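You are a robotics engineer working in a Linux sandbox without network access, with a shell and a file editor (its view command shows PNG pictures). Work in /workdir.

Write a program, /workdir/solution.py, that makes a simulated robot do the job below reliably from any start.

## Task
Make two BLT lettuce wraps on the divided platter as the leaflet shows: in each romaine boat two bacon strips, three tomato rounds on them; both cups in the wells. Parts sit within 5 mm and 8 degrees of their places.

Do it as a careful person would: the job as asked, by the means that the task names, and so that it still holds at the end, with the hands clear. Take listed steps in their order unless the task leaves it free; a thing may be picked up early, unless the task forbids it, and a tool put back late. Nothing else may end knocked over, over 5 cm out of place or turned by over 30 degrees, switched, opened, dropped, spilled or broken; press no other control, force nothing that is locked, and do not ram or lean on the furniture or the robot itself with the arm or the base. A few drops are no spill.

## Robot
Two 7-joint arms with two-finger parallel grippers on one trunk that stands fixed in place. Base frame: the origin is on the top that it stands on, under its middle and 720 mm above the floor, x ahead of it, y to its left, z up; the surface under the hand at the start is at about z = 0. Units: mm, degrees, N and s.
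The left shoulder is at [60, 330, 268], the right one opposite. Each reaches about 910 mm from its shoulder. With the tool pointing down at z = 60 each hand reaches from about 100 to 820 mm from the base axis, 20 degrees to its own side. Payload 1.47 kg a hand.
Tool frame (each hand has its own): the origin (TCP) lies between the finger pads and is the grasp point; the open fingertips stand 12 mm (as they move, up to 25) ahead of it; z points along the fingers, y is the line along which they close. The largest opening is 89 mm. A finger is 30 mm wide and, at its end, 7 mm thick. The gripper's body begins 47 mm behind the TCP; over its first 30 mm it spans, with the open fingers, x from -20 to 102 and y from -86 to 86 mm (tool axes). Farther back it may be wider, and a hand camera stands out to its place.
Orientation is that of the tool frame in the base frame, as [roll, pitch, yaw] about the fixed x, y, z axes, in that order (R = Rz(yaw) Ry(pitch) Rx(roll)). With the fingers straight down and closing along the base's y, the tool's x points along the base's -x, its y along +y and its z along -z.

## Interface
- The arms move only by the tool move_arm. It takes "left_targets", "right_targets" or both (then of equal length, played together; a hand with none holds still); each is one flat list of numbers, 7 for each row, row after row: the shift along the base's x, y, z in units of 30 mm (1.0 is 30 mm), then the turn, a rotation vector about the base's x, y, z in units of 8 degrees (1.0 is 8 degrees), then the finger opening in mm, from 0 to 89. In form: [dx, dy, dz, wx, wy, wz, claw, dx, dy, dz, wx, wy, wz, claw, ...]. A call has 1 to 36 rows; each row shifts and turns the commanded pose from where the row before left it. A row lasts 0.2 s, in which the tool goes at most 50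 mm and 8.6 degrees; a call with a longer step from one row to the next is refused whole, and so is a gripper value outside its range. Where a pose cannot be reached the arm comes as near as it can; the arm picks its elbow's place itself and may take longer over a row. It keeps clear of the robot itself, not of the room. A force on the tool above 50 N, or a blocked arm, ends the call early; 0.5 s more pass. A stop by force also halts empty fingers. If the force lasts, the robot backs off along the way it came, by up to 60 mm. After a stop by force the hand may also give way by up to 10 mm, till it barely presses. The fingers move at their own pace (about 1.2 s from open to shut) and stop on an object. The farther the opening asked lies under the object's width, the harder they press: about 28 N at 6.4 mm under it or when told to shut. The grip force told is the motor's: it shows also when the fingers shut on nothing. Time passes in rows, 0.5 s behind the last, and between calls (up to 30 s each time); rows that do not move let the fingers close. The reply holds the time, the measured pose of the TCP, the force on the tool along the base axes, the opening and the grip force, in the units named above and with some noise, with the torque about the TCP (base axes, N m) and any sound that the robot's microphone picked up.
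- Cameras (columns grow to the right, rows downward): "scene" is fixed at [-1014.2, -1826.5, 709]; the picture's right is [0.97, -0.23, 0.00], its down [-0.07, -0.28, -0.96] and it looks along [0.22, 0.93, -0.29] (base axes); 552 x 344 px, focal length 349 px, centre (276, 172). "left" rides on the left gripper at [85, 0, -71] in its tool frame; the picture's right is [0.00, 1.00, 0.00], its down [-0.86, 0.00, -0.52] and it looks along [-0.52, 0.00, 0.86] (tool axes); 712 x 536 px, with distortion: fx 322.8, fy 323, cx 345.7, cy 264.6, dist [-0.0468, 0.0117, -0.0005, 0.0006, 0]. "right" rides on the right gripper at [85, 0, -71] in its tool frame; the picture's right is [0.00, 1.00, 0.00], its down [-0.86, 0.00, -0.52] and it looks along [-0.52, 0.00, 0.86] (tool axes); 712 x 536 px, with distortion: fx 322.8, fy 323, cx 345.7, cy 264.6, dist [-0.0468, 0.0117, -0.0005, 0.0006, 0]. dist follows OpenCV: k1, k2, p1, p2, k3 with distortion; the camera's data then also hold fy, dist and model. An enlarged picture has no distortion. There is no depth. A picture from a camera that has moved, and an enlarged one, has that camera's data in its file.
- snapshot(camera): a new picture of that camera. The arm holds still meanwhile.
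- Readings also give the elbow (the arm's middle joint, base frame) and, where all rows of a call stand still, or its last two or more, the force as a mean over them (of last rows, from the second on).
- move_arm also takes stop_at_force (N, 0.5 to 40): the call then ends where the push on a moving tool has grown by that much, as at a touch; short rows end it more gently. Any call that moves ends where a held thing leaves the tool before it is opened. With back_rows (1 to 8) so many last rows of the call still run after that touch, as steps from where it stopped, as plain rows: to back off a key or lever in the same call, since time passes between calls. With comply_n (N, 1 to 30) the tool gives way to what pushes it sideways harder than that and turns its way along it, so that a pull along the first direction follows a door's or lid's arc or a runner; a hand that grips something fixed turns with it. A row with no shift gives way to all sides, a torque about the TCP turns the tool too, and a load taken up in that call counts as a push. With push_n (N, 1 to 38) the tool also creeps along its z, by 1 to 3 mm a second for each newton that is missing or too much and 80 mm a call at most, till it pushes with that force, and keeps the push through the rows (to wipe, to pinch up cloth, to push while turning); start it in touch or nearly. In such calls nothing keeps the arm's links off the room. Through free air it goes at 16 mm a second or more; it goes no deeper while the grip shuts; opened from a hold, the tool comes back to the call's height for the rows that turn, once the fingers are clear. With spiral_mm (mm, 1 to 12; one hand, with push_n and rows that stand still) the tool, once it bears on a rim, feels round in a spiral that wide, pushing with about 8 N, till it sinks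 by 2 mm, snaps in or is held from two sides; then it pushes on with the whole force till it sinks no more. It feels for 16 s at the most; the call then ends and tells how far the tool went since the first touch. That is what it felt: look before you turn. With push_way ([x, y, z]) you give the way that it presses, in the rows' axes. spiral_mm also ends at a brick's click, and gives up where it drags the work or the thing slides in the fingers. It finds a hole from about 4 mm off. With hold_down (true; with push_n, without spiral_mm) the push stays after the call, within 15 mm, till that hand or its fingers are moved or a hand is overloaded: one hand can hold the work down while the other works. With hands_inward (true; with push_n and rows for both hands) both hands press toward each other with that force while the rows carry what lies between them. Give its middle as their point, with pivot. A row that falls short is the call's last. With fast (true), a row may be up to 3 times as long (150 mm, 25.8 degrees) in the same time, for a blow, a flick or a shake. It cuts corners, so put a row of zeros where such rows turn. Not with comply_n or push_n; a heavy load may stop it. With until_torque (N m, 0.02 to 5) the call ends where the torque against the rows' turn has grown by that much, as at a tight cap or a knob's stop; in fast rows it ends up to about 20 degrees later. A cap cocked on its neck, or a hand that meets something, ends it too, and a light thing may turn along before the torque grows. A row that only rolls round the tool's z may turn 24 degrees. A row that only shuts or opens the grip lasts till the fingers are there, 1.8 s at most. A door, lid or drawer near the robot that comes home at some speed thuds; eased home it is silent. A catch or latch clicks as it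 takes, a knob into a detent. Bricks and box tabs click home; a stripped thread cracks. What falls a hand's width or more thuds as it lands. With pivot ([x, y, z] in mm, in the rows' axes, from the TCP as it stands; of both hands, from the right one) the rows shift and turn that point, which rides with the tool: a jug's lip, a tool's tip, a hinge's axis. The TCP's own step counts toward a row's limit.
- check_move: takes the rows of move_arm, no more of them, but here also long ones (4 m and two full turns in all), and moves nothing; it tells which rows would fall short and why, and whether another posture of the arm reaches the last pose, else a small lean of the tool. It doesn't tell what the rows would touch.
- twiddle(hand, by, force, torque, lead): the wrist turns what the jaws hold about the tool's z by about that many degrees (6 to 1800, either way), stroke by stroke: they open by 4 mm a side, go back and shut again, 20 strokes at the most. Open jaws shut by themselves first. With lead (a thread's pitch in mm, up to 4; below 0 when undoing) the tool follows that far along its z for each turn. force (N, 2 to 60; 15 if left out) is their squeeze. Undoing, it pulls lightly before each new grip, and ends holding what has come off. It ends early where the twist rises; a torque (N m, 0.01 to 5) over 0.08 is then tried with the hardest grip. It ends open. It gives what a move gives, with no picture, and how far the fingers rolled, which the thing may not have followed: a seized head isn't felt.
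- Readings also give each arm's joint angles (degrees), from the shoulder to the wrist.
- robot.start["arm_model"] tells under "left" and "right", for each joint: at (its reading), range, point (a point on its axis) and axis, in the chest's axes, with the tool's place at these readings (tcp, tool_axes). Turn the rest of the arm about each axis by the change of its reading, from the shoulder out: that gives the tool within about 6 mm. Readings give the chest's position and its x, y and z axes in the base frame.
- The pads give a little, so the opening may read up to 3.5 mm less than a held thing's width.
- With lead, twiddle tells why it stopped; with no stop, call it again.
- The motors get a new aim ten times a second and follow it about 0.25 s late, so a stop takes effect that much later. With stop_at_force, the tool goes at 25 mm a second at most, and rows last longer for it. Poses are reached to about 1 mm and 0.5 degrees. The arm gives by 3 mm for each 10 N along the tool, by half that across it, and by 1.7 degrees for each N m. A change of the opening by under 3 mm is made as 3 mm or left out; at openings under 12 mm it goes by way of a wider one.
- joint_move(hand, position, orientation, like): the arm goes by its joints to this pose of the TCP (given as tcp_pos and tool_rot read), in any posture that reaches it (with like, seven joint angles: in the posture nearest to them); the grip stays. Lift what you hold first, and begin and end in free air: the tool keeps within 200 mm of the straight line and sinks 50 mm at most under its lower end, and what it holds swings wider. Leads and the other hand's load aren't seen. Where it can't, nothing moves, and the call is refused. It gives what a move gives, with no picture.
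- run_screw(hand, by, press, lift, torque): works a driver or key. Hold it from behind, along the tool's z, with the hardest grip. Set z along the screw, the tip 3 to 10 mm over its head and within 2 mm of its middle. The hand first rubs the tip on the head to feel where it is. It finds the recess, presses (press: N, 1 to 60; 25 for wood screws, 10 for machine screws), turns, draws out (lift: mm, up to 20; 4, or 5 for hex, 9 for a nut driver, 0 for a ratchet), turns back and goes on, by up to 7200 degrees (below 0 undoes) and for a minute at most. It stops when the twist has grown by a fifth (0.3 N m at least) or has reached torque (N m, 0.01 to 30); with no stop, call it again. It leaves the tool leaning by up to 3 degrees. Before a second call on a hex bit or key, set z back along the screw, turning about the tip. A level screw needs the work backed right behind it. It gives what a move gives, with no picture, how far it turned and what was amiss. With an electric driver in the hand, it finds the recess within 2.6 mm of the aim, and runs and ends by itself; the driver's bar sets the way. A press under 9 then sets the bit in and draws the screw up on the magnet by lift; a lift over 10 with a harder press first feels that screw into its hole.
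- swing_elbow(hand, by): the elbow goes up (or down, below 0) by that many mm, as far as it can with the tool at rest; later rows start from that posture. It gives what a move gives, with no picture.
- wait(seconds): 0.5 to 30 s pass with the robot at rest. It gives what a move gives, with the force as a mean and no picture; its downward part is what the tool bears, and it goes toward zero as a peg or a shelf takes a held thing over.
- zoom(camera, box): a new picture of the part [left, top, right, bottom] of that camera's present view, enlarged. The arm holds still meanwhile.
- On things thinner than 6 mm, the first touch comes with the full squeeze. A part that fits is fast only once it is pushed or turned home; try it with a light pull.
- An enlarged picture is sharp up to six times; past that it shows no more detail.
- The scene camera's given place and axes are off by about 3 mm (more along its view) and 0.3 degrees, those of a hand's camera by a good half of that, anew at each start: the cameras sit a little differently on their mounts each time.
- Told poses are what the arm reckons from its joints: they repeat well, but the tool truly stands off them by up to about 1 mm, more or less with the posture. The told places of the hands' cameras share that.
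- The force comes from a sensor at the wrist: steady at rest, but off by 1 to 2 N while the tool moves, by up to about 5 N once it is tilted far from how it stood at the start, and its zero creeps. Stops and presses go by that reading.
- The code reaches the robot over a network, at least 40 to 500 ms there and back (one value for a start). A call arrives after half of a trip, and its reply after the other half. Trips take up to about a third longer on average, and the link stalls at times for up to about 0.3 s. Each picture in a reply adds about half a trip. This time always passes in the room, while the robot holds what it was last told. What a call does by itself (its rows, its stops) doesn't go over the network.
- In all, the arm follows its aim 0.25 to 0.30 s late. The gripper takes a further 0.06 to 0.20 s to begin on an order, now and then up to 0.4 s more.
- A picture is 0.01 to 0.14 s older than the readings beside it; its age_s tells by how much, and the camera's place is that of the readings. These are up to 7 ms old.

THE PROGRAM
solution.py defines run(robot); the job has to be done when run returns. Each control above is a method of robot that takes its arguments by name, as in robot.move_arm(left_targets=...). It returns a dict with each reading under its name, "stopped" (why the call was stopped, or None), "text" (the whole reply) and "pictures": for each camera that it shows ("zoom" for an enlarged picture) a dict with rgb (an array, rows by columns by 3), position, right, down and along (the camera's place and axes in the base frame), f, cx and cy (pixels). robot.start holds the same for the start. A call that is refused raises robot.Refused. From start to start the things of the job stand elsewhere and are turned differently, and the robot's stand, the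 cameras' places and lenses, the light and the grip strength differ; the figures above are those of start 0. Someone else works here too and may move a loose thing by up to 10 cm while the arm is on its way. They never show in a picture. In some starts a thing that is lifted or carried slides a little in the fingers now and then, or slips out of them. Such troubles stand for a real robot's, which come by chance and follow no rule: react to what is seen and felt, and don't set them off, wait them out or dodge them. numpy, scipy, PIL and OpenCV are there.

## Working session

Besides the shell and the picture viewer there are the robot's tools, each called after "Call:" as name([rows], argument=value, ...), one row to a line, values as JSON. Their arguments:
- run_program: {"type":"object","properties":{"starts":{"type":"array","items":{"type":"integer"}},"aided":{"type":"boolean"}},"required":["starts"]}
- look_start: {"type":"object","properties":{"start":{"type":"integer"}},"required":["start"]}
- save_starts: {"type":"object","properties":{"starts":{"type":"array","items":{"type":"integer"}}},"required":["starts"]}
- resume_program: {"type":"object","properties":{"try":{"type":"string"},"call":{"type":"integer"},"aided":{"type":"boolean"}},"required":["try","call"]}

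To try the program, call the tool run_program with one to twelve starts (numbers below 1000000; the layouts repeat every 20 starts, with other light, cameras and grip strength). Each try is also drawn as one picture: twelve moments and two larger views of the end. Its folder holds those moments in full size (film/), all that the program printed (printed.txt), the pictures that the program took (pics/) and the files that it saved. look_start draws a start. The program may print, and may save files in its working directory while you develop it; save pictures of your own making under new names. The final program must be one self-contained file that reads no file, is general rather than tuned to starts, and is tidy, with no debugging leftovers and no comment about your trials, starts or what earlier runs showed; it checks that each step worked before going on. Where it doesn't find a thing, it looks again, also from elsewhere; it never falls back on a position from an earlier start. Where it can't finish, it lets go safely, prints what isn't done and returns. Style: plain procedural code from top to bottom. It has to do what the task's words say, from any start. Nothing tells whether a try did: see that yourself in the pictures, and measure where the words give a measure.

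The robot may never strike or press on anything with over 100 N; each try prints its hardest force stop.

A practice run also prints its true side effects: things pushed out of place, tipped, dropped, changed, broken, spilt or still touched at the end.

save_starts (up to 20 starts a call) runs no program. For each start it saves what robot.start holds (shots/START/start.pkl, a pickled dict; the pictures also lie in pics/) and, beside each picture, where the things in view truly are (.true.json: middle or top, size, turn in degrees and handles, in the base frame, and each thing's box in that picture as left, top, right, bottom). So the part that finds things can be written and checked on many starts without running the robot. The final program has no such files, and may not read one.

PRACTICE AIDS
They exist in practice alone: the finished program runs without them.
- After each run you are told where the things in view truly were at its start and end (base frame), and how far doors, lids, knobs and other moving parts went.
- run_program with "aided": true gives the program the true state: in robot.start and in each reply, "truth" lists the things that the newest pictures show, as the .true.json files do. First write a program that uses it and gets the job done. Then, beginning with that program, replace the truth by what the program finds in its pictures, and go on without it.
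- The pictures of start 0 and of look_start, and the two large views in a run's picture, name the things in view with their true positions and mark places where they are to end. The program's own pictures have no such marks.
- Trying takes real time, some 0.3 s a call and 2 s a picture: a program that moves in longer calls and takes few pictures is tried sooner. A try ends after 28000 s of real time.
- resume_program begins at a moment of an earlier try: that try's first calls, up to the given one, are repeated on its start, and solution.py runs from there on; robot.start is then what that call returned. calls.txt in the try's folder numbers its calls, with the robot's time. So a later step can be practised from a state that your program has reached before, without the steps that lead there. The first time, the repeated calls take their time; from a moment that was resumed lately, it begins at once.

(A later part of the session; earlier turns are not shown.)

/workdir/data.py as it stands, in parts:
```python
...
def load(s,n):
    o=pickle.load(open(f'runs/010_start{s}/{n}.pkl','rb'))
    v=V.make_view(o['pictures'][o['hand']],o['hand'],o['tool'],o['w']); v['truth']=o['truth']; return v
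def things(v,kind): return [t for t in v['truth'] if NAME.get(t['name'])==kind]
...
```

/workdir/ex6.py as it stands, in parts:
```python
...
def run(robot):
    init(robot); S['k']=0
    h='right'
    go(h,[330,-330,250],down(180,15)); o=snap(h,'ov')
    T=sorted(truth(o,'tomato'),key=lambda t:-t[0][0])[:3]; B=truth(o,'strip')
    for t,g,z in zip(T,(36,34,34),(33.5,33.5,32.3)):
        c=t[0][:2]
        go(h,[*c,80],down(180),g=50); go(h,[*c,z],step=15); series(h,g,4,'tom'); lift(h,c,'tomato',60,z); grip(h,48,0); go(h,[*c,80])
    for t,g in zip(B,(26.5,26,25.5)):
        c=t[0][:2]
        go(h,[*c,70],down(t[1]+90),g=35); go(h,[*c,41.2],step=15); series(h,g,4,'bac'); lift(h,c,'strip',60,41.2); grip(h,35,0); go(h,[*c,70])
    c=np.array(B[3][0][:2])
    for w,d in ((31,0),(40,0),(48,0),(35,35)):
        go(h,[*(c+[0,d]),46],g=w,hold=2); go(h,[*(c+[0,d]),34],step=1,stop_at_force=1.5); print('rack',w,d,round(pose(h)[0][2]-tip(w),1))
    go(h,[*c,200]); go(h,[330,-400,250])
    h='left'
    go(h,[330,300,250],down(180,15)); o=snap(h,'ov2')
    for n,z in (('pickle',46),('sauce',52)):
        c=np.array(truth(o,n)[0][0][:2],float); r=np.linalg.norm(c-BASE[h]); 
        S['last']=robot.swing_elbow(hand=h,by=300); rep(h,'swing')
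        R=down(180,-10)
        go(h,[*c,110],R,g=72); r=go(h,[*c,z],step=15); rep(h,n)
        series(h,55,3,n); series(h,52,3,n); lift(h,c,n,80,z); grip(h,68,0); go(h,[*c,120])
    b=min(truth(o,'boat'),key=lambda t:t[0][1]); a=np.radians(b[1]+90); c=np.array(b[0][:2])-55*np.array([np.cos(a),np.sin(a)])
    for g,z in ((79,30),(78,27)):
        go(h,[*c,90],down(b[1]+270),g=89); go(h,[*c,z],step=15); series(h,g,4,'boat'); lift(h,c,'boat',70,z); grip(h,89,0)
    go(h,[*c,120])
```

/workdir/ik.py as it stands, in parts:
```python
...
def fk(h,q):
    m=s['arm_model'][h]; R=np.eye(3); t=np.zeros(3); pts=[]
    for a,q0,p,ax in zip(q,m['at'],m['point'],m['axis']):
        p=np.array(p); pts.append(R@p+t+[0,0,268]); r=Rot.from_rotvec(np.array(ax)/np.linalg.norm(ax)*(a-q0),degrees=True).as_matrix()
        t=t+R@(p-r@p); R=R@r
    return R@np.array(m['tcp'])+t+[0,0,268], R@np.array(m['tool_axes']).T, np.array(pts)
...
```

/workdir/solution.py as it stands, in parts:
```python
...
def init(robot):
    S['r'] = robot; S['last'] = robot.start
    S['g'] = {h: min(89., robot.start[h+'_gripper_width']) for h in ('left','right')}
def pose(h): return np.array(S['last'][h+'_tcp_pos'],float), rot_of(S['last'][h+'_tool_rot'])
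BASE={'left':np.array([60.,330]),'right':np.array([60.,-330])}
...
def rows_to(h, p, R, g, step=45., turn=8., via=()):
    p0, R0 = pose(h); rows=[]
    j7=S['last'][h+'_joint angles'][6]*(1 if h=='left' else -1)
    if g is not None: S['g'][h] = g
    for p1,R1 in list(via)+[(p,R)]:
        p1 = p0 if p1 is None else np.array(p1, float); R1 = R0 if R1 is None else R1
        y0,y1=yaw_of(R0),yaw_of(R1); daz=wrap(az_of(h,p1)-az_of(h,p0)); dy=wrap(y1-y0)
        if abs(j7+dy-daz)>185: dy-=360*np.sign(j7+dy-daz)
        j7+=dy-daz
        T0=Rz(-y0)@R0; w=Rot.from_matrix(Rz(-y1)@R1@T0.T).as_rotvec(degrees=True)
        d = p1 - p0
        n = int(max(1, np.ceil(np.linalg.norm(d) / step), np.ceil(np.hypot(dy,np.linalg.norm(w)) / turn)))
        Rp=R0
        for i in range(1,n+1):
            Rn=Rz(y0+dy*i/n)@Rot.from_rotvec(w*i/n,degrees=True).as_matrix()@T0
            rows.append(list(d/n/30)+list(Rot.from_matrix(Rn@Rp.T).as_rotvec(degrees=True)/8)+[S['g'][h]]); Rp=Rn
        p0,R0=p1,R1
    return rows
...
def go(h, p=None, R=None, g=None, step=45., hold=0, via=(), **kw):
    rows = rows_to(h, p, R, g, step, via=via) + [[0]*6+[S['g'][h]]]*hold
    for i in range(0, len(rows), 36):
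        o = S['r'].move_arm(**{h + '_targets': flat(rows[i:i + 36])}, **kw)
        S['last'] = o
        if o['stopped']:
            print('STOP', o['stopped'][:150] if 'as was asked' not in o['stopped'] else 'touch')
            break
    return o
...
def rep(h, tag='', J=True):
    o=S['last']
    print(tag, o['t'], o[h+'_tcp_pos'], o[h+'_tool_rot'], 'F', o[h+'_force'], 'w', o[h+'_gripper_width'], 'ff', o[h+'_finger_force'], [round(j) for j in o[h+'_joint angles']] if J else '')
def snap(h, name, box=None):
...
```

View /workdir/v/m.png

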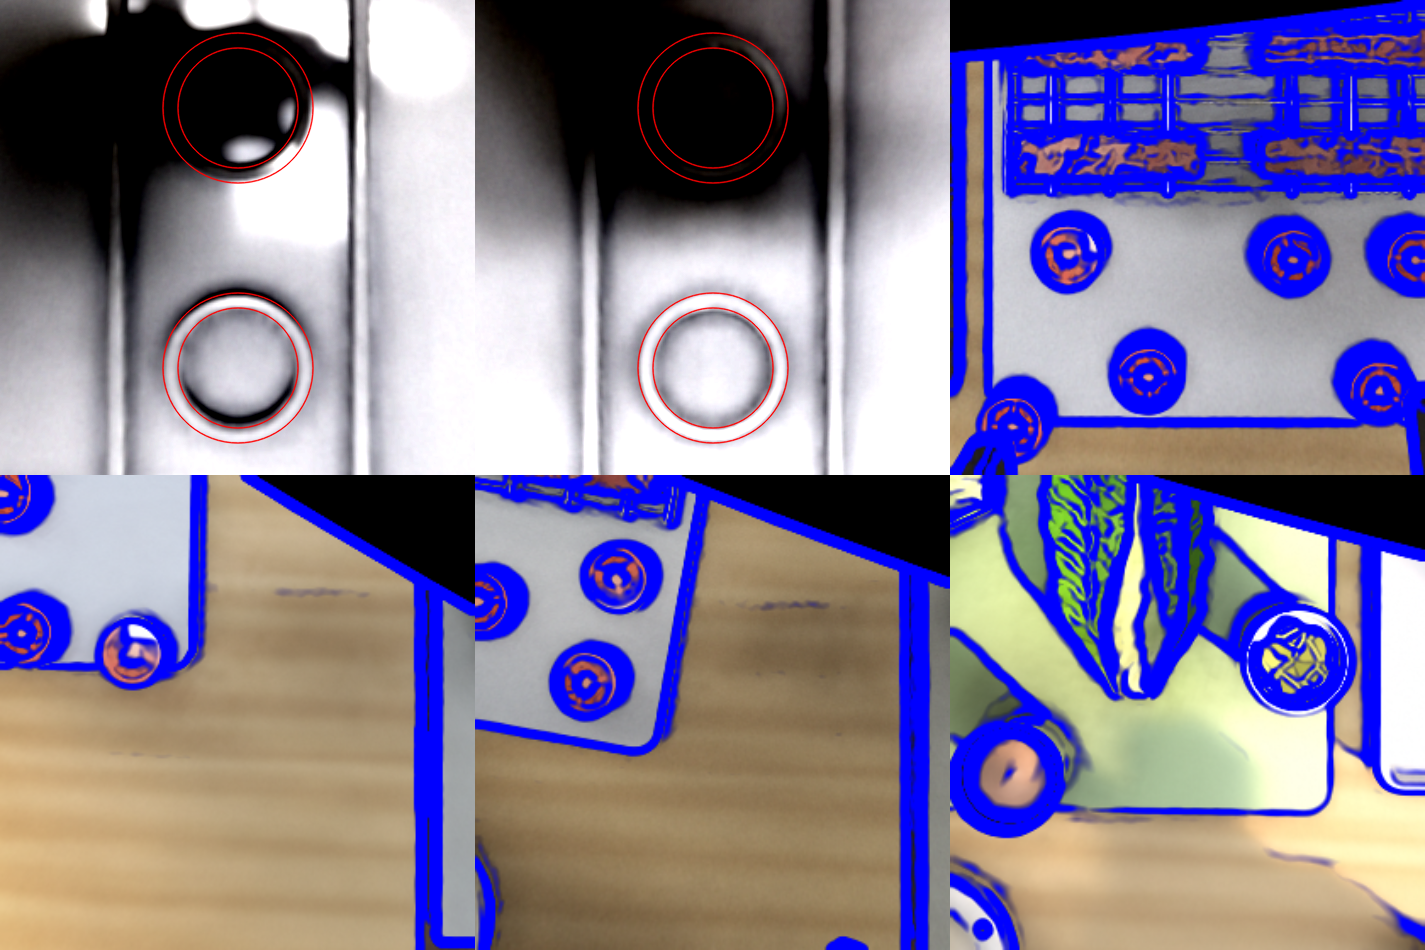

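```bash
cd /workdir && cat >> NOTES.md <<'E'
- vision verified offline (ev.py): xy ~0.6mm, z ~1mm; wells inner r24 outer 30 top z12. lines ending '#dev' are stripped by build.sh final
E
cat > vis.py <<'E'
"""Two BLT lettuce wraps on the divided platter, as the leaflet shows.

Each hand camera is first calibrated on the empty platter. Then boats, bacon,
tomatoes and cups go to their places in turn: find the part by its colour, fit
its outline, grip it gently, measure it in the hand, set it down, measure it again.

Lengths are in mm, angles in degrees, forces in N. A pose is a pair (position,
rotation matrix). A part's own x runs along its length, a boat's from stem to tip.
"""
import cv2
import numpy as np
from scipy.optimize import least_squares
from scipy.spatial.transform import Rotation


# ---------------------------------------------------------------- geometry

def turn(vector):
    return Rotation.from_rotvec(np.radians(vector)).as_matrix()


def turn_of(rot):
    return np.degrees(Rotation.from_matrix(rot).as_rotvec())


def wrap(angle):
    return (angle + 180) % 360 - 180


def heading_of(rot):
    return np.degrees(np.arctan2(rot[1, 0] - rot[0, 1], rot[0, 0] + rot[1, 1]))


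def tilt_of(rot):
    return np.degrees(np.arccos(min(1.0, abs(rot[2, 2]))))


def level(position, heading=0.0):
    return np.array(position, float), turn([0, 0, heading])


def compose(outer, inner):
    return outer[0] + outer[1] @ inner[0], outer[1] @ inner[1]


def relative(frame, pose):
    return frame[1].T @ (pose[0] - frame[0]), frame[1].T @ pose[1]


def shifted(pose, change):
    return pose[0] + change[:3], turn(change[3:6]) @ pose[1]


def raised(pose, by):
    return pose[0] + [0, 0, by], pose[1]


def carried(pose, points):
    return np.asarray(points, float) @ pose[1].T + pose[0]


def ring(radius, z, count=40):
    angle = np.linspace(0, 2 * np.pi, count, endpoint=False)
    return np.c_[radius * np.cos(angle), radius * np.sin(angle), np.full(count, float(z))]


def slab(length, width, corner, heights):
    arc = ring(corner, 0, 24) @ turn([0, 0, 7.5]).T
    arc[:, :2] += np.sign(arc[:, :2]) * [length / 2 - corner, width / 2 - corner]
    return np.vstack([arc + [0, 0, z] for z in heights])


# ---------------------------------------------------------------- the things

BOAT_SIDE = np.array([(-97.5, 10.3, -3), (-55, 37, 6), (-30, 41.5, 9.5), (0, 43.8, 11.5), (30, 44.3, 11),
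                      (55, 42.8, 11), (70, 39.2, 10.5), (85, 25.7, 9), (98, 9.7, 4),
                      (-96, 10, -13), (-50, 24, -13), (0, 28, -13), (50, 26, -13), (75, 12, -13)])

# Points whose hull gives the edge that the cameras see best; for the cups that is the rim.
SHAPE = {
    "platter": slab(226, 294, 15, [6]),
    "boat": np.vstack([BOAT_SIDE, BOAT_SIDE * [1, -1, 1]]),
    "bacon": slab(106.5, 25.4, 7, [-1.3, 1]),
    "tomato": np.vstack([ring(19, -4), ring(19.9, 0.8), ring(19.3, 4)]),
    "pickle": ring(24, 16.4),
    "sauce": np.vstack([ring(27.6, 16), ring(27.6, 12.6)]),
}
# How ragged that edge is (mm), and how far outside it the colour seems to end (pixels).
RAGGED = {"platter": 0.4, "boat": 1.0, "bacon": 0.6, "tomato": 0.35, "pickle": 0.35, "sauce": 0.35}
HALO = {"platter": 1.4, "boat": -0.3, "bacon": 0.4, "tomato": 0.1, "pickle": -0.3, "sauce": -0.5}
# For the search: colour map, usual height of the middle, headings to try, the bands
# inside and outside the outline that are compared, and the least contrast between them.
TEMPLATE = {
    "platter": ("platter", 7, range(-88, 90, 4), (2, 8), (2, 8), 0.2),
    "boat": ("boat", 21, range(0, 180, 9), (4, 22), (3, 10), 0.4),
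    "bacon": ("meat", 15, range(0, 180, 9), (2, 14), (2, 6), 0.35),
    "tomato": ("flesh", 12, [0], (3, 20), (2, 6), 0.3),
    "pickle": ("olive", 22, [0], (7, 24), (0, 6), 0.3),
    "sauce": ("sauce", 23, [0], (0, 5), (-26, -10), 0.3),
}


# ---------------------------------------------------------------- cameras

MOUNT = {"left": np.zeros(6), "right": np.zeros(6)}  # true mount less the told one
CAST = {"left": np.zeros(3), "right": np.zeros(3)}   # colour cast, as log ratios
CELL = 2.0                                           # mm per cell of a plan view


def tip_ahead(opening):
    """How far the fingertips stand ahead of the TCP."""
    return np.sqrt(55 ** 2 - (opening / 2 - 8.985) ** 2) - 30.04


def in_camera(view, points):
    mount = MOUNT[view["hand"]]
    return ((points - view["camera"][0]) @ view["camera"][1] - mount[:3]) @ turn(mount[3:])


def project(view, points):
    q = in_camera(view, points)
    x, y = np.clip(q[:, :2] / np.maximum(q[:, 2:], 5), -1.8, 1.8).T
    k1, k2, p1, p2, k3 = view["dist"]
    r2 = x * x + y * y
    gain = 1 + r2 * (k1 + r2 * (k2 + r2 * k3))
    u = x * gain + 2 * p1 * x * y + p2 * (r2 + 2 * x * x)
    v = y * gain + 2 * p2 * x * y + p1 * (r2 + 2 * y * y)
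    return np.c_[view["f"] * u + view["cx"], view["fy"] * v + view["cy"]] - 0.5


def blank_out(image, view, points):
    cv2.fillConvexPoly(image, cv2.convexHull(np.round(project(view, points)).astype(np.int32)), 0)


def make_view(picture, hand, tool_pose, opening):
    """A picture with its camera, and the mask of what the gripper doesn't hide."""
    axes = np.array([picture[name] for name in ("right", "down", "along")], float).T
    view = dict(picture, hand=hand, camera=(np.array(picture["position"], float), axes), maps={})
    view["log"] = np.log(cv2.GaussianBlur(picture["rgb"].astype(np.float32), (0, 0), 0.8) + 6)
    free = np.ones(picture["rgb"].shape[:2], np.uint8)
    tip, half = tip_ahead(opening), opening / 2
    finger = [(half - 0.5, tip + 0.5), (half + 9, tip + 0.5), (half + 15, tip - 38), (half - 0.5, tip - 45)]
    link = [(half - 0.5, tip - 38), (half + 14, tip - 41), (half + 27, tip - 56), (8, -75), (66, -75)]
    for side in (-1, 1):
        for part in (finger, link):
            blank_out(free, view, carried(tool_pose, [(x, side * y, z) for x in (-16, 16) for y, z in part]))
    free[-48:] = 0
    view["free"] = cv2.erode(free, np.ones((5, 5), np.uint8), borderValue=0).astype(np.float32)
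    return view


def sample(image, uv):
    uv = uv.astype(np.float32)
    return cv2.remap(image, uv[..., 0], uv[..., 1], cv2.INTER_LINEAR)


def ramp(value, low, high):
    return np.clip((value - low) / (high - low), 0, 1)


def colour_map(view, name):
    """A picture that is high where the colour is that of the named thing."""
    if name not in view["maps"]:
        r, g, b = np.moveaxis(view["log"] - CAST[view["hand"]].astype(np.float32), 2, 0)
        red = r - g - np.maximum(g - b, 0) / 2
        if name == "platter":
            image = 1.5 * ramp(b - r, -0.9, 0.3)
        elif name == "boat":
            image = ramp(np.minimum(g - r + (g - b) / 2, 4 * (g - r)), 0.25, 1.1)
        elif name == "bacon":
            image = ramp(red, 0.0, 0.45)
        elif name == "meat":
            image = ramp(r - g - abs(g - b - 0.05), 0.1, 0.3) * ramp(r - b, 1.0, 0.75)
        elif name == "tomato":
            image = 1.3 * ramp(red, 0.0, 0.8)
        elif name == "flesh":
            image = ramp(np.minimum(r - b, 1.4 * (r - g)), 0.5, 0.85)
        elif name == "pickle":
            image = -b / 1.5
        elif name == "olive":
            image = ramp(g - b, 0.35, 0.55) * ramp(abs(r - g), 0.25, 0.12)
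        elif name == "sauce":
            image = -(r + g + b) / 4
        elif name == "green":
            image = g - r
        else:  # wood
            image = ramp(r - g, 0.04, 0.08)
        view["maps"][name] = image.astype(np.float32)
    return view["maps"][name]


def plan_view(view, height):
    """A grid on a level plane under the camera, its pixels, and where it is in good sight."""
    camera = view["camera"][0]
    reach = 1.3 * (camera[2] - height)
    xs = np.arange(max(60, camera[0] - reach), camera[0] + reach / 2, CELL)
    ys = np.arange(camera[1] - reach, camera[1] + reach, CELL)
    grid = np.stack(np.meshgrid(xs, ys, indexing="ij"), -1)
    uv = project(view, np.c_[grid.reshape(-1, 2), np.full(grid.size // 2, height)]).reshape(grid.shape)
    steep = np.linalg.norm(grid - camera[:2], axis=2) < reach
    return grid, uv, (sample(view["free"], uv) * steep).astype(np.float32)


def depth_inside(kind, heading, margin=16):
    """A plan of the thing: for each cell, how deep it lies inside the outline."""
    half = int((np.linalg.norm(SHAPE[kind][:, :2], axis=1).max() + margin) / CELL)
    corners = (SHAPE[kind] @ turn([0, 0, heading]).T)[:, 1::-1] / CELL + half
    body = np.zeros((2 * half + 1, 2 * half + 1), np.uint8)
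    cv2.fillConvexPoly(body, cv2.convexHull(np.round(corners * 16).astype(np.int32)), 1, shift=4)
    return CELL * (cv2.distanceTransform(body, cv2.DIST_L2, 5) - cv2.distanceTransform(1 - body, cv2.DIST_L2, 5))


def mean_under(image, mask):
    kernel = (mask / mask.sum()).astype(np.float32)
    return cv2.filter2D(image.astype(np.float32), -1, kernel, borderType=cv2.BORDER_CONSTANT)


def clutter_plan(view, height):
    """A plan that is 0 on bare, plain surfaces and 1 on things, edges and what is out of sight."""
    grid, uv, free = plan_view(view, height)
    slopes = np.gradient(cv2.GaussianBlur(sample(view["log"], uv), (0, 0), 0.7), CELL, axis=(0, 1))
    clutter = ramp(np.hypot(*slopes).max(axis=2), 0.025, 0.06)
    for name in ("boat", "meat", "flesh", "olive"):
        clutter = np.maximum(clutter, ramp(sample(colour_map(view, name), uv), 0.3, 0.7))
    return grid, uv, np.maximum(clutter, 1 - free).astype(np.float32)


# ---------------------------------------------------------------- finding and measuring

def stem_first(view, pose):
    """Turns a boat's rough pose round if its pale stem lies at the wrong end."""
    points = np.array([(x, y, -10) for x in range(45, 85, 4) for y in (-8, -5, 5, 8)])
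    green = []
    for end in (1, -1):
        uv = project(view, carried(pose, points * [end, 1, 1]))[None]
        values = sample(colour_map(view, "green"), uv)[sample(view["free"], uv) > 0.9]
        green.append(np.median(values) if len(values) > 8 else 0.18)
    if green[0] < green[1]:
        pose = pose[0], turn([0, 0, 180]) @ pose[1]
    return compose(pose, level([-5, 0, 0]))


def search(kind, view, ignored=()):
    """Rough poses of the things of that kind in one picture, best first."""
    name, height, headings, inner, outer, least = TEMPLATE[kind]
    colour = colour_map(view, name).copy()
    for pose in ignored:
        blank_out(colour, view, carried(pose, SHAPE[kind] * [1.05, 1.12, 1]))
    grid, uv, free = plan_view(view, height + SHAPE[kind][:, 2].max())
    image = sample(colour, uv) * free
    best, best_heading = np.zeros(free.shape), np.zeros(free.shape)
    for heading in headings:
        depth = depth_inside(kind, heading)
        if kind == "boat":
            depth = (depth + depth[::-1, ::-1]) / 2
        means = []
        for band in ((depth > inner[0]) & (depth <= inner[1]), (-depth > outer[0]) & (-depth <= outer[1])):
            share = mean_under(free, band)
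            means.append(np.where(share > 0.6, mean_under(image, band) / np.maximum(share, 0.6), np.nan))
        contrast = np.nan_to_num(means[0] - means[1])
        best_heading[contrast > best] = heading
        best = np.maximum(best, contrast)
    found = []
    while best.max() > least and len(found) < 14:
        cell = np.unravel_index(best.argmax(), best.shape)
        pose = level([*grid[cell], height], best_heading[cell])
        found.append(stem_first(view, pose) if kind == "boat" else pose)
        local = (grid - grid[cell]) @ pose[1][:2, :2]
        best[np.all(abs(local) < 1.7 * SHAPE[kind][:, :2].max(axis=0), axis=2)] = 0
    return found


def outline(view, kind, pose, count):
    """Points along a thing's outline, in its own frame, and the outward directions in the picture."""
    q = in_camera(view, carried(pose, SHAPE[kind]))
    flat = (q[:, :2] / np.maximum(q[:, 2:], 5)).astype(np.float32)
    corners = SHAPE[kind][cv2.convexHull(flat, returnPoints=False)[:, 0]]
    corners = np.vstack([corners, corners[:1]])
    run = np.r_[0, np.cumsum(np.linalg.norm(np.diff(corners[:, :2], axis=0), axis=1) + 1e-3)]
    at = (np.arange(count) + 0.5) * run[-1] / count
    before, points, after = [np.column_stack([np.interp((at + d) % run[-1], run, c) for c in corners.T])
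                             for d in (-1.5, 0, 1.5)]
    along = project(view, carried(pose, after)) - project(view, carried(pose, before))
    return points, along[:, ::-1] * [1, -1] / (np.linalg.norm(along, axis=1, keepdims=True) + 1e-6)


def find_edges(view, kind, pose, reach):
    """Looks up to `reach` mm to both sides of the outline for where the thing's colour ends."""
    points, outward = outline(view, kind, pose, 120 if kind in ("platter", "boat", "bacon") else 72)
    scale = view["f"] / np.maximum(in_camera(view, carried(pose, points))[:, 2], 50)
    uv = project(view, carried(pose, points))
    span = np.maximum(reach * scale, 2.5)[:, None]
    steps = np.arange(-int(2 * span.max()) - 5, int(2 * span.max()) + 6) / 2
    where = uv[:, None] + outward[:, None] * steps[None, :, None]
    profile, free = sample(colour_map(view, kind), where), sample(view["free"], where) > 0.99
    steps, free = steps[3:-3], free[:, :-6] & free[:, 6:]
    drop = free * (profile[:, :-6] + profile[:, 1:-5] - profile[:, 5:-1] - profile[:, 6:]) / 2
    peak = (drop >= np.roll(drop, 1, 1)) & (drop >= np.roll(drop, -1, 1)) & (abs(steps) < span)
    peak &= np.roll(free, 1, 1) & np.roll(free, -1, 1)
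    best = np.argmax(drop * peak * (1 - 0.5 * (steps / span) ** 2), axis=1).clip(1, len(steps) - 2)
    rows = np.arange(len(points))
    before, top, after = drop[rows, best - 1], drop[rows, best], drop[rows, best + 1]
    offset = steps[best] + 0.25 * ((before - after) / np.minimum(before - 2 * top + after, -1e-4)).clip(-1, 1)
    weight = ramp(top, 0.05, 0.2) * peak[rows, best]
    seen = free[:, len(steps) // 2]
    return dict(view=view, points=points[seen], outward=outward[seen], scale=scale[seen],
                uv=(uv + outward * offset[:, None])[seen], weight=weight[seen])


def misses(all_edges, pose, halo):
    """How far, in mm, the edges found lie outside the outline."""
    return np.concatenate([
        (np.sum((e["uv"] - project(e["view"], carried(pose, e["points"]))) * e["outward"], axis=1) - halo) / e["scale"]
        for e in all_edges])


def fit(kind, pose, views, doubt, reaches=(8, 4, 2.5, 2), with_mount=False):
    """Refines a pose by the thing's outline; `doubt` is how far each of its six numbers may be off.

    With `with_mount` the camera's mount is fitted too. Returns the pose and the
    share of the outline in sight that met an edge.
    """
    doubt = np.r_[doubt, 1.2, [2, 2, 2, 0.2, 0.2, 0.2] if with_mount else []]
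    change = np.zeros(len(doubt))
    for reach in reaches:
        edges = [find_edges(view, kind, shifted(pose, change), reach) for view in views]
        weight = np.concatenate([e["weight"] for e in edges])
        if len(weight) < 15:
            return pose, 0.0

        def off(change):
            if with_mount:
                MOUNT[views[0]["hand"]] = change[7:]
            return misses(edges, shifted(pose, change), HALO[kind] + change[6])

        def errors(change):
            scaled = off(change) / max(RAGGED[kind], reach / 5)
            return np.r_[np.sign(scaled) * np.sqrt(np.log1p(scaled ** 2)) * weight / 2, change / doubt]

        change = least_squares(errors, change, x_scale=doubt, max_nfev=8).x
        good = (abs(off(change)) < 2 * RAGGED[kind] + 0.3) & (weight > 0.3)
    return shifted(pose, change), float(good.mean())
E
cat > act.py <<'E'


# ---------------------------------------------------------------- moving

SIDE = {"left": 1, "right": -1}
FINGERS_DOWN = np.diag([-1.0, 1.0, -1.0])
ROBOT = {}  # the robot, its last reply, and each hand's ordered opening


class Setback(Exception):
    """A step didn't work as planned; the hand is cleared and the step begun anew."""


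def reading(hand, name):
    return ROBOT["reply"][f"{hand}_{name}"]


def tool(hand):
    rot = Rotation.from_euler("xyz", reading(hand, "tool_rot"), degrees=True).as_matrix()
    return np.array(reading(hand, "tcp_pos"), float), rot


def pointing_down(yaw, pitch=0.0):
    """The tool with its camera looking toward `yaw`; a pitch makes the camera look steeper."""
    return turn([0, 0, yaw]) @ turn([0, pitch, 0]) @ FINGERS_DOWN


def yaw_of(rot):
    return heading_of(rot @ FINGERS_DOWN)


def column(hand):
    """Where the arm's own upright column stands."""
    return np.array(ROBOT["robot"].start["arm_model"][hand]["point"][0][:2], float)


def radius(hand, position):
    return np.linalg.norm(position[..., :2] - column(hand), axis=-1)


def bearing(hand, position):
    dx, dy = position[:2] - column(hand)
    return np.degrees(np.arctan2(dy, dx))


def twist(hand, pose):
    """How far the wrist is rolled from the middle of its range, at which the camera faces the column."""
    return wrap(yaw_of(pose[1]) - bearing(hand, pose[0]) - 180)


def rows_along(hand, goals, step):
    """Rows along straight lines through the goals, rolling the wrist the way that its joint allows."""
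    pos, rot = tool(hand)
    wrist = SIDE[hand] * reading(hand, "joint angles")[6]
    rows = []
    for goal_pos, goal_rot in goals:
        yaw, goal_yaw = yaw_of(rot), yaw_of(goal_rot)
        spin = wrap(goal_yaw - yaw)
        wrist += spin - wrap(bearing(hand, goal_pos) - bearing(hand, pos))
        if abs(wrist) > 190 and abs(spin) > 20:
            spin, wrist = spin - 360 * np.sign(wrist), wrist - 360 * np.sign(wrist)
        lean = turn([0, 0, -yaw]) @ rot
        tip_over = turn_of(turn([0, 0, -goal_yaw]) @ goal_rot @ lean.T)
        count = int(np.ceil(max(1, np.linalg.norm(goal_pos - pos) / step,
                                np.hypot(spin, np.linalg.norm(tip_over)) / 8)))
        for part in np.arange(1, count + 1) / count:
            next_rot = turn([0, 0, yaw + spin * part]) @ turn(tip_over * part) @ lean
            rows.append([*(goal_pos - pos) / count / 30, *turn_of(next_rot @ rot.T) / 8, ROBOT[hand]])
            rot = next_rot
        pos = goal_pos
    return rows


def play(hand, rows, **options):
    """Plays the rows. Returns True if they ended at a touch that was asked for."""
    for first in range(0, len(rows), 36):
        targets = [float(value) for row in rows[first:first + 36] for value in row]
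        ROBOT["reply"] = ROBOT["robot"].move_arm(**{f"{hand}_targets": targets}, **options)
        stopped = ROBOT["reply"]["stopped"]
        if stopped and "as was asked" in stopped:
            return True
        if stopped:
            raise Setback(stopped.split(";")[0])
    return False


def move(hand, *goals, opening=None, step=40, touch=None, within=3.0):
    """Moves through the goals. With `touch` it ends where it meets that force, and returns True then."""
    if opening is not None:
        ROBOT[hand] = opening
    if play(hand, rows_along(hand, goals, step), **({"stop_at_force": touch} if touch else {})):
        return True
    pos, rot = tool(hand)
    if max(np.linalg.norm(pos - goals[-1][0]), np.linalg.norm(turn_of(rot @ goals[-1][1].T))) > within:
        note("short", hand, pos, goals[-1][0], reading(hand, "joint angles"))  #dev
        raise Setback("the arm fell short")
    return False


def set_fingers(hand, opening, rests=1):
    ROBOT[hand] = opening
    play(hand, [[0, 0, 0, 0, 0, 0, opening]] * (1 + rests))


def rise(hand, height, **options):
    pos, rot = tool(hand)
    if pos[2] < height:
        move(hand, (np.r_[pos[:2], height], rot), within=25, **options)


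def in_reach(hand, *goals):
    targets = [float(value) for row in rows_along(hand, goals, 45) for value in row]
    return "every row is in reach" in ROBOT["robot"].check_move(**{f"{hand}_targets": targets})["text"]


def change_posture(hand, roll=0.0, wrist_over=False):
    """Takes the arm's plain posture, high over the table, or the one with the wrist turned over.

    With the wrist turned over the tool comes upright close to the arm's own column.
    """
    rise(hand, 150)
    pos, rot = tool(hand)
    direction = bearing(hand, pos)
    spot = np.r_[column(hand) + turn([0, 0, direction])[:2, 0] * np.clip(radius(hand, pos), 270, 340), 250]
    move(hand, (spot, pointing_down(yaw_of(rot))), within=200)
    roll_joint = SIDE[hand] * roll
    like = [-SIDE[hand] * direction, -35, 0, 140, 0, 70, roll_joint]
    if wrist_over:
        way = 1 if roll_joint >= 0 else -1
        like = [like[0], -15, 0, 130, 170 * way, -62, roll_joint - 172 * way]
    angles = Rotation.from_matrix(pointing_down(direction + 180 + roll)).as_euler("xyz", degrees=True)
    note("posture", hand, wrist_over, reading(hand, "joint angles"))  #dev
    try:
        ROBOT["reply"] = ROBOT["robot"].joint_move(hand=hand, position=spot.tolist(), orientation=angles.tolist(),
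                                                   like=[float(angle) for angle in like])
    except ROBOT["robot"].Refused as refusal:
        raise Setback(str(refusal))
    note("   ->", reading(hand, "joint angles"))  #dev


def posture_is_plain(hand):
    joints = reading(hand, "joint angles")
    return max(abs(joints[2]), abs(joints[4])) < 50


def travel(hand, goal, opening=None):
    """Takes the empty hand to a pose well above the table, in the plain posture."""
    rise(hand, 110)
    if abs(reading(hand, "joint angles")[4]) > 90:
        change_posture(hand)
    move(hand, goal, opening=opening, within=1000)
    if not posture_is_plain(hand) or np.linalg.norm(tool(hand)[0] - goal[0]) > 15:
        change_posture(hand)
        move(hand, goal, within=60)


def park(hand):
    travel(hand, (np.array([300.0, SIDE[hand] * 480, 260]), pointing_down(180)))


def look(hand):
    picture = ROBOT["robot"].snapshot(camera=hand)
    keep(picture, hand)  #dev
    return make_view(picture["pictures"][hand], hand, tool(hand), reading(hand, "gripper_width"))


def overview(hand, x, y):
    travel(hand, (np.array([x, y, 270.0]), pointing_down(180, 15)), opening=89)
    return look(hand)


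# ---------------------------------------------------------------- the platter

PLATTER = {}  # its pose as each hand measures it


def platter_in(view):
    """The platter's pose, if the picture shows it."""
    fits = [fit("platter", rough, [view], [10, 10, 0.1, 0.05, 0.05, 5]) for rough in search("platter", view)[:2]]
    pose, quality = max(fits, key=lambda result: result[1], default=(None, 0))
    note("platter", pose, quality)  #dev
    return pose if quality > 0.88 else None


def find_platter(hand):
    for x in (370, 300, 440):
        for y in (60, -80, 200, 340):
            pose = platter_in(overview(hand, x, SIDE[hand] * y))
            if pose is not None:
                return pose
    raise Setback("the platter isn't to be seen")


def calibrate(hand, pose):
    """Finds the camera's true mount and its colour cast from three views of the empty platter."""
    views = []
    for roll in (-100, 0, 100):
        rot = pointing_down(bearing(hand, pose[0]) + 180 + roll, 12)
        travel(hand, (np.r_[pose[0][:2] + 10 * rot[:2, 0], 190], rot), opening=89)
        views.append(look(hand))
    pose, quality = fit("platter", pose, views, [20, 20, 0.1, 0.05, 0.05, 5], with_mount=True)
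    note("calibrated", hand, pose, quality, MOUNT[hand])  #dev
    if quality < 0.8:
        MOUNT[hand] = np.zeros(6)
        raise Setback("the views of the platter don't agree")
    floor = carried(pose, [(a, b, -1) for a in range(-90, 91, 10) for b in (-120, -100, -80, 80, 100, 120)])
    colours = np.vstack([sample(view["log"], project(view, floor)[None])[0] for view in views])
    seen = np.hstack([sample(view["free"], project(view, floor)[None])[0] for view in views]) > 0.9
    colours = colours[seen & (colours.max(axis=1) < np.log(252))]
    if len(colours) > 20:
        CAST[hand] = np.median(colours - colours[:, 1:2], axis=0)
    PLATTER[hand] = pose


def follow_platter(hand, view):
    """Checks in a picture that the platter is where it was, and follows it if it has slid a little."""
    pose, quality = fit("platter", PLATTER[hand], [view], [3, 3, 0.1, 0.05, 0.05, 1.5])
    slid = np.linalg.norm(carried(pose, SHAPE["platter"]) - carried(PLATTER[hand], SHAPE["platter"]), axis=1).max()
    note("follow %.2f %.2f" % (quality, slid), pose[0] - PLATTER[hand][0])  #dev
    if quality > 0.45 and slid > 1.8:
        PLATTER[hand] = pose
    return quality > 0.45


def leaflet_overlap(hand, points):
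    """How deep points reach into the room that is left free for the leaflet, leaning behind the platter."""
    a, b, z = ((points - PLATTER[hand][0]) @ PLATTER[hand][1]).T
    return max(0.0, np.minimum(a - 155 - 0.65 * z, 340 - abs(b)).max())


def on_platter(hand, position, margin=10):
    a, b, _ = PLATTER[hand][1].T @ (position - PLATTER[hand][0]).T
    return (abs(a) < 113 + margin) & (abs(b) < 147 + margin)


# ---------------------------------------------------------------- picking up

# Half the height, the openings to come down with, to grip and to let go, and the grip force wanted.
HALF_HEIGHT = {"boat": 13, "bacon": 2, "tomato": 4, "pickle": 16.5, "sauce": 16.5}
OPEN = {"boat": 89, "bacon": 36, "tomato": 49, "pickle": 70, "sauce": 70}
SHUT = {"boat": 77.5, "bacon": 25.5, "tomato": 34.5, "pickle": 54, "sauce": 54}
LET_GO = {"boat": 89, "bacon": 31, "tomato": 44, "pickle": 64, "sauce": 64}
SQUEEZE = {"boat": (3, 6.5), "bacon": (1.5, 6), "tomato": (1.5, 5.5), "pickle": (3, 20), "sauce": (3, 20)}
LONG = ("boat", "bacon")
FLAT = ("bacon", "tomato")
CLOSE_IN = 200  # nearer to the column than this, the plain posture can't hold the tool upright
HAND_CORNERS = np.array([(x, y, z) for x in (-20, 115) for y in (-86, 86) for z in (-47, -90)])


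def grip_point(kind, pose):
    """Where the TCP is to be: a boat is held toward its stem, where it fits the fingers, a cup by its rim."""
    if kind == "boat":
        return carried(pose, [-55, 0, 7])
    if kind in FLAT:
        return pose[0] + [0, 0, tip_ahead(SHUT[kind]) - HALF_HEIGHT[kind] + 0.5]
    return carried(pose, [0, 0, 15]) + [0, 0, 9]


def loose_parts(hand, kind, view, placed):
    """The parts of that kind in a picture that aren't in their places yet."""
    found = []
    ignored = [compose(PLATTER[hand], pose) for pose in placed]
    for rough in search(kind, view, ignored):
        pose, quality = fit(kind, rough, [view], [10, 10, 2, 8, 8, 8], reaches=(12, 6, 3, 2))
        known = any(np.linalg.norm(pose[0][:2] - other[0][:2]) < 10 for other in ignored)
        note("  seen", kind, pose, quality, known)  #dev
        if quality > 0.55 and not known and radius(hand, pose[0]) < 680:
            found.append(pose)
    return found


def find_part(hand, kind, placed, first_at=None):
    """Looks from one place after another for a part. Returns its pose and the picture that shows it."""
    x, y = PLATTER[hand][0][:2]
    spots = [(x + ahead, y + SIDE[hand] * aside) for ahead in (60, -10, 130) for aside in (310, 190, 430, 0, 550, -150)]
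    for spot in ([] if first_at is None else [first_at]) + spots:
        view = overview(hand, *spot)
        found = [pose for pose in loose_parts(hand, kind, view, placed)
                 if not leaflet_overlap(hand, pose[0][None] * [1, 1, 0])]
        if found:
            return min(found, key=lambda pose: (not on_platter(hand, pose[0]), needs_moving_out(hand, kind, pose),
                                                np.linalg.norm(pose[0][:2] - spot))), view
    return None, None


def needs_moving_out(hand, kind, pose):
    """Whether a part lies too near the column or too aslant to be taken straight to its place."""
    return radius(hand, grip_point(kind, pose)) < CLOSE_IN or (kind not in LONG and tilt_of(pose[1]) > 11)


def choose_yaw(hand, kind, pose, view, avoid):
    """The turn of the hand that leaves most room for the fingers and suits the arm."""
    point = grip_point(kind, pose)
    grid, _, clutter = clutter_plan(view, pose[0][2] + HALF_HEIGHT[kind] / 2)
    pads = [(x, side * (OPEN[kind] / 2 + y), 0) for x in range(-16, 17, 4) for y in (2, 5, 8, 11) for side in (-1, 1)]
    costs = {}
    for yaw in [heading_of(pose[1]), heading_of(pose[1]) + 180] if kind in LONG else range(0, 360, 10):
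        grasp = point, pointing_down(yaw)
        cells = (carried(grasp, pads)[:, :2] - grid[0, 0]) / CELL
        roll = abs(twist(hand, grasp))
        cost = 100 * sample(clutter, cells[None, :, ::-1]).mean() + abs(wrap(yaw - 180)) / 12
        cost += 5 * leaflet_overlap(hand, carried(grasp, HAND_CORNERS)) + 5 * max(0, roll - 140)
        cost += sum(30 * np.cos(np.radians(yaw - tried)) ** 8 for tried in avoid)
        if radius(hand, point) < CLOSE_IN:
            cost += max(0, roll - 40) + 3 * max(0, 10 - roll)
        if kind not in LONG and tilt_of(pose[1]) > 8:
            cost += 300 * abs(pose[1][:, 2] @ grasp[1][:, 1])
        costs[yaw] = cost
    return min(costs, key=costs.get)


def grasp_pose(hand, kind, pose, yaw, lean):
    """The tool's pose for the grip, square to a long part, and leaning toward the column by `lean`."""
    point, rot = grip_point(kind, pose), pointing_down(yaw)
    if kind in LONG:
        end = 0 if abs(wrap(yaw - heading_of(pose[1]))) < 90 else 180
        square = pose[1] if 4 < tilt_of(pose[1]) < 25 else turn([0, 0, heading_of(pose[1])])
        rot = square @ pointing_down(end)
    leaning = turn(turn([0, 0, bearing(hand, point)])[:, 1] * lean) @ rot
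    return point + (rot - leaning)[:, 2] * (tip_ahead(SHUT[kind]) if kind in FLAT else 9), leaning


def lowest_tip(pose, opening):
    return carried(pose, [(x, y, tip_ahead(opening)) for x in (-15, 15)
                          for y in (-opening / 2 - 7, opening / 2 + 7)])[:, 2].min()


def with_tips_at(pose, opening, height):
    return raised(pose, height - lowest_tip(pose, opening))


def measure_again(hand, kind, pose, views):
    """Adds a picture from where the hand is, and refines the part's pose with it."""
    views.append(look(hand))
    pose, _ = fit(kind, pose, views, [10, 10, 6, 10, 10, 8])
    alone, quality = fit(kind, pose, views[-1:], [1, 1, 0.5, 2, 2, 1], reaches=(2.5,))
    note("measured", kind, pose, quality, off=(kind, pose))  #dev
    if quality < 0.5:
        raise Setback(f"the {kind} isn't where it was seen")
    return pose


def come_down_round(hand, kind, pose, yaw, views):
    """Lowers the open fingers round a part, looking again on the way. Returns the part's pose."""
    opening, half, lean = OPEN[kind], HALF_HEIGHT[kind], 0
    grasp = grasp_pose(hand, kind, pose, yaw, lean)
    if radius(hand, grasp[0]) < CLOSE_IN:
        change_posture(hand, twist(hand, grasp), wrist_over=True)
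        while lean < 20 and not in_reach(hand, raised(grasp, 80), raised(grasp, -4)):
            lean += 4
            grasp = grasp_pose(hand, kind, pose, yaw, lean)
        note("lean", lean)  #dev
    above = with_tips_at(grasp, opening, max(60, pose[0][2] + half + 35))
    move(hand, raised(above, 60), above, opening=opening, within=8)
    pose = measure_again(hand, kind, pose, views)
    top = pose[0][2] + half + SHAPE[kind][:, 1].max() * np.sin(np.radians(tilt_of(pose[1])))
    grasp = grasp_pose(hand, kind, pose, yaw, lean)
    if move(hand, with_tips_at(grasp, opening, top + 7), step=4, touch=3):
        raise Setback(f"something is in the way over the {kind}")
    pose = measure_again(hand, kind, pose, views)
    grasp = grasp_pose(hand, kind, pose, yaw, lean)
    move(hand, with_tips_at(grasp, opening, top + 5), step=4)
    if kind not in FLAT:
        if move(hand, grasp, step=1.5, touch=2.5):
            raise Setback(f"a finger met the {kind} or its neighbour")
        return pose
    touched = move(hand, with_tips_at(grasp, opening, pose[0][2] - half - 3), step=1, touch=2)
    ground = lowest_tip(tool(hand), opening)
    note("ground %.1f" % ground, touched)  #dev
    if ground > pose[0][2] + half:
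        raise Setback(f"a finger met the {kind} or its neighbour")
    if touched:
        move(hand, raised(tool(hand), 0.3 + tip_ahead(SHUT[kind]) - tip_ahead(opening)))
        if tilt_of(pose[1]) < 8 and abs(ground + half - pose[0][2]) < 3:
            pose = level([*pose[0][:2], ground + half - 0.2], heading_of(pose[1]))
    return pose


def close_gently(hand, kind):
    """Grips just hard enough: the food dents easily."""
    low, high = SQUEEZE[kind]
    opening = SHUT[kind]
    for _ in range(3):
        set_fingers(hand, opening, rests=3)
        force = reading(hand, "finger_force")
        note("grip", kind, opening, reading(hand, "gripper_width"), force)  #dev
        if low <= force <= high:
            return
        set_fingers(hand, opening + 5)
        opening += 0.8 if force > high else -0.8
    raise Setback(f"the fingers have no proper hold on the {kind}")


def measure_held(hand, kind, held, doubt):
    """The held part's pose in the tool frame, from a new picture. Returns it with the picture."""
    view = look(hand)
    in_tool = dict(view, camera=relative(tool(hand), view["camera"]))
    held, quality = fit(kind, held, [in_tool], doubt)
    note("held", kind, held[0], turn_of(held[1] @ FINGERS_DOWN)[:2], quality, reading(hand, "finger_force"), off=(kind, compose(tool(hand), held)))  #dev
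    if quality < 0.45:
        raise Setback(f"the {kind} isn't between the fingers")
    return held, view


def pick_up(hand, kind, pose, view, tried):
    """Grips a part. Returns its pose in the tool frame."""
    yaw = choose_yaw(hand, kind, pose, view, tried)
    tried.append(yaw)
    note("PICK", kind, pose, yaw)  #dev
    pose = come_down_round(hand, kind, pose, yaw, [view])
    close_gently(hand, kind)
    position, rot = relative(tool(hand), pose)
    return measure_held(hand, kind, (position * [1, 0, 1], rot), [3, 1, 0.5, 2, 3, 2])[0]


# ---------------------------------------------------------------- setting down

IN_HAND_DOUBT = [1.0, 0.5, 3, 1.5, 6, 1.5]  # a held part may slide or sag between the pads


def tool_pose_for(kind, held, target, yaw):
    """The tool's pose that has the held part level at the target, with the hand turned about as `yaw`."""
    rot = pointing_down(yaw)
    normal = rot @ held[1][:, 2]
    axis = np.cross(normal * np.sign(normal[2]), [0, 0, 1])
    tilt = tilt_of(rot @ held[1])
    if tilt > (2 if kind == "boat" else 5):
        rot = turn(axis / np.linalg.norm(axis) * min(tilt, 15)) @ rot
    if kind in LONG:
        off = wrap(heading_of(target[1]) - heading_of(rot @ held[1]))
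        rot = turn([0, 0, off if kind == "boat" else wrap(2 * off) / 2]) @ rot
    return target[0] - rot @ held[0], rot


def carry(hand, kind, held, goal):
    """Lifts the held part clear of everything on the table and brings it over the goal."""
    clear = 65 if kind == "boat" else 50
    start = tool(hand)
    height = clear + HALF_HEIGHT[kind] - (start[1] @ held[0])[2]
    lifted = np.r_[start[0][:2], max(height, start[0][2] + 15)], start[1]
    move(hand, raised(start, 10), step=5)
    move(hand, lifted, (np.r_[goal[0][:2], height], goal[1]), step=30)


def let_go(hand, kind):
    set_fingers(hand, LET_GO[kind], rests=2)
    move(hand, raised(tool(hand), 25), step=8, within=8)


def free_spot(hand, kind, pose, view):
    """A bare spot near a part, on a board if there is one, where the plain posture reaches well."""
    grid, uv, clutter = clutter_plan(view, 8)
    room = depth_inside(kind, heading_of(pose[1]), margin=20) > -14
    cost = 3000 * (1 - mean_under(1 - clutter, room)) + np.linalg.norm(grid - pose[0][:2], axis=2)
    cost += 120 * mean_under(sample(colour_map(view, "wood"), uv), room)
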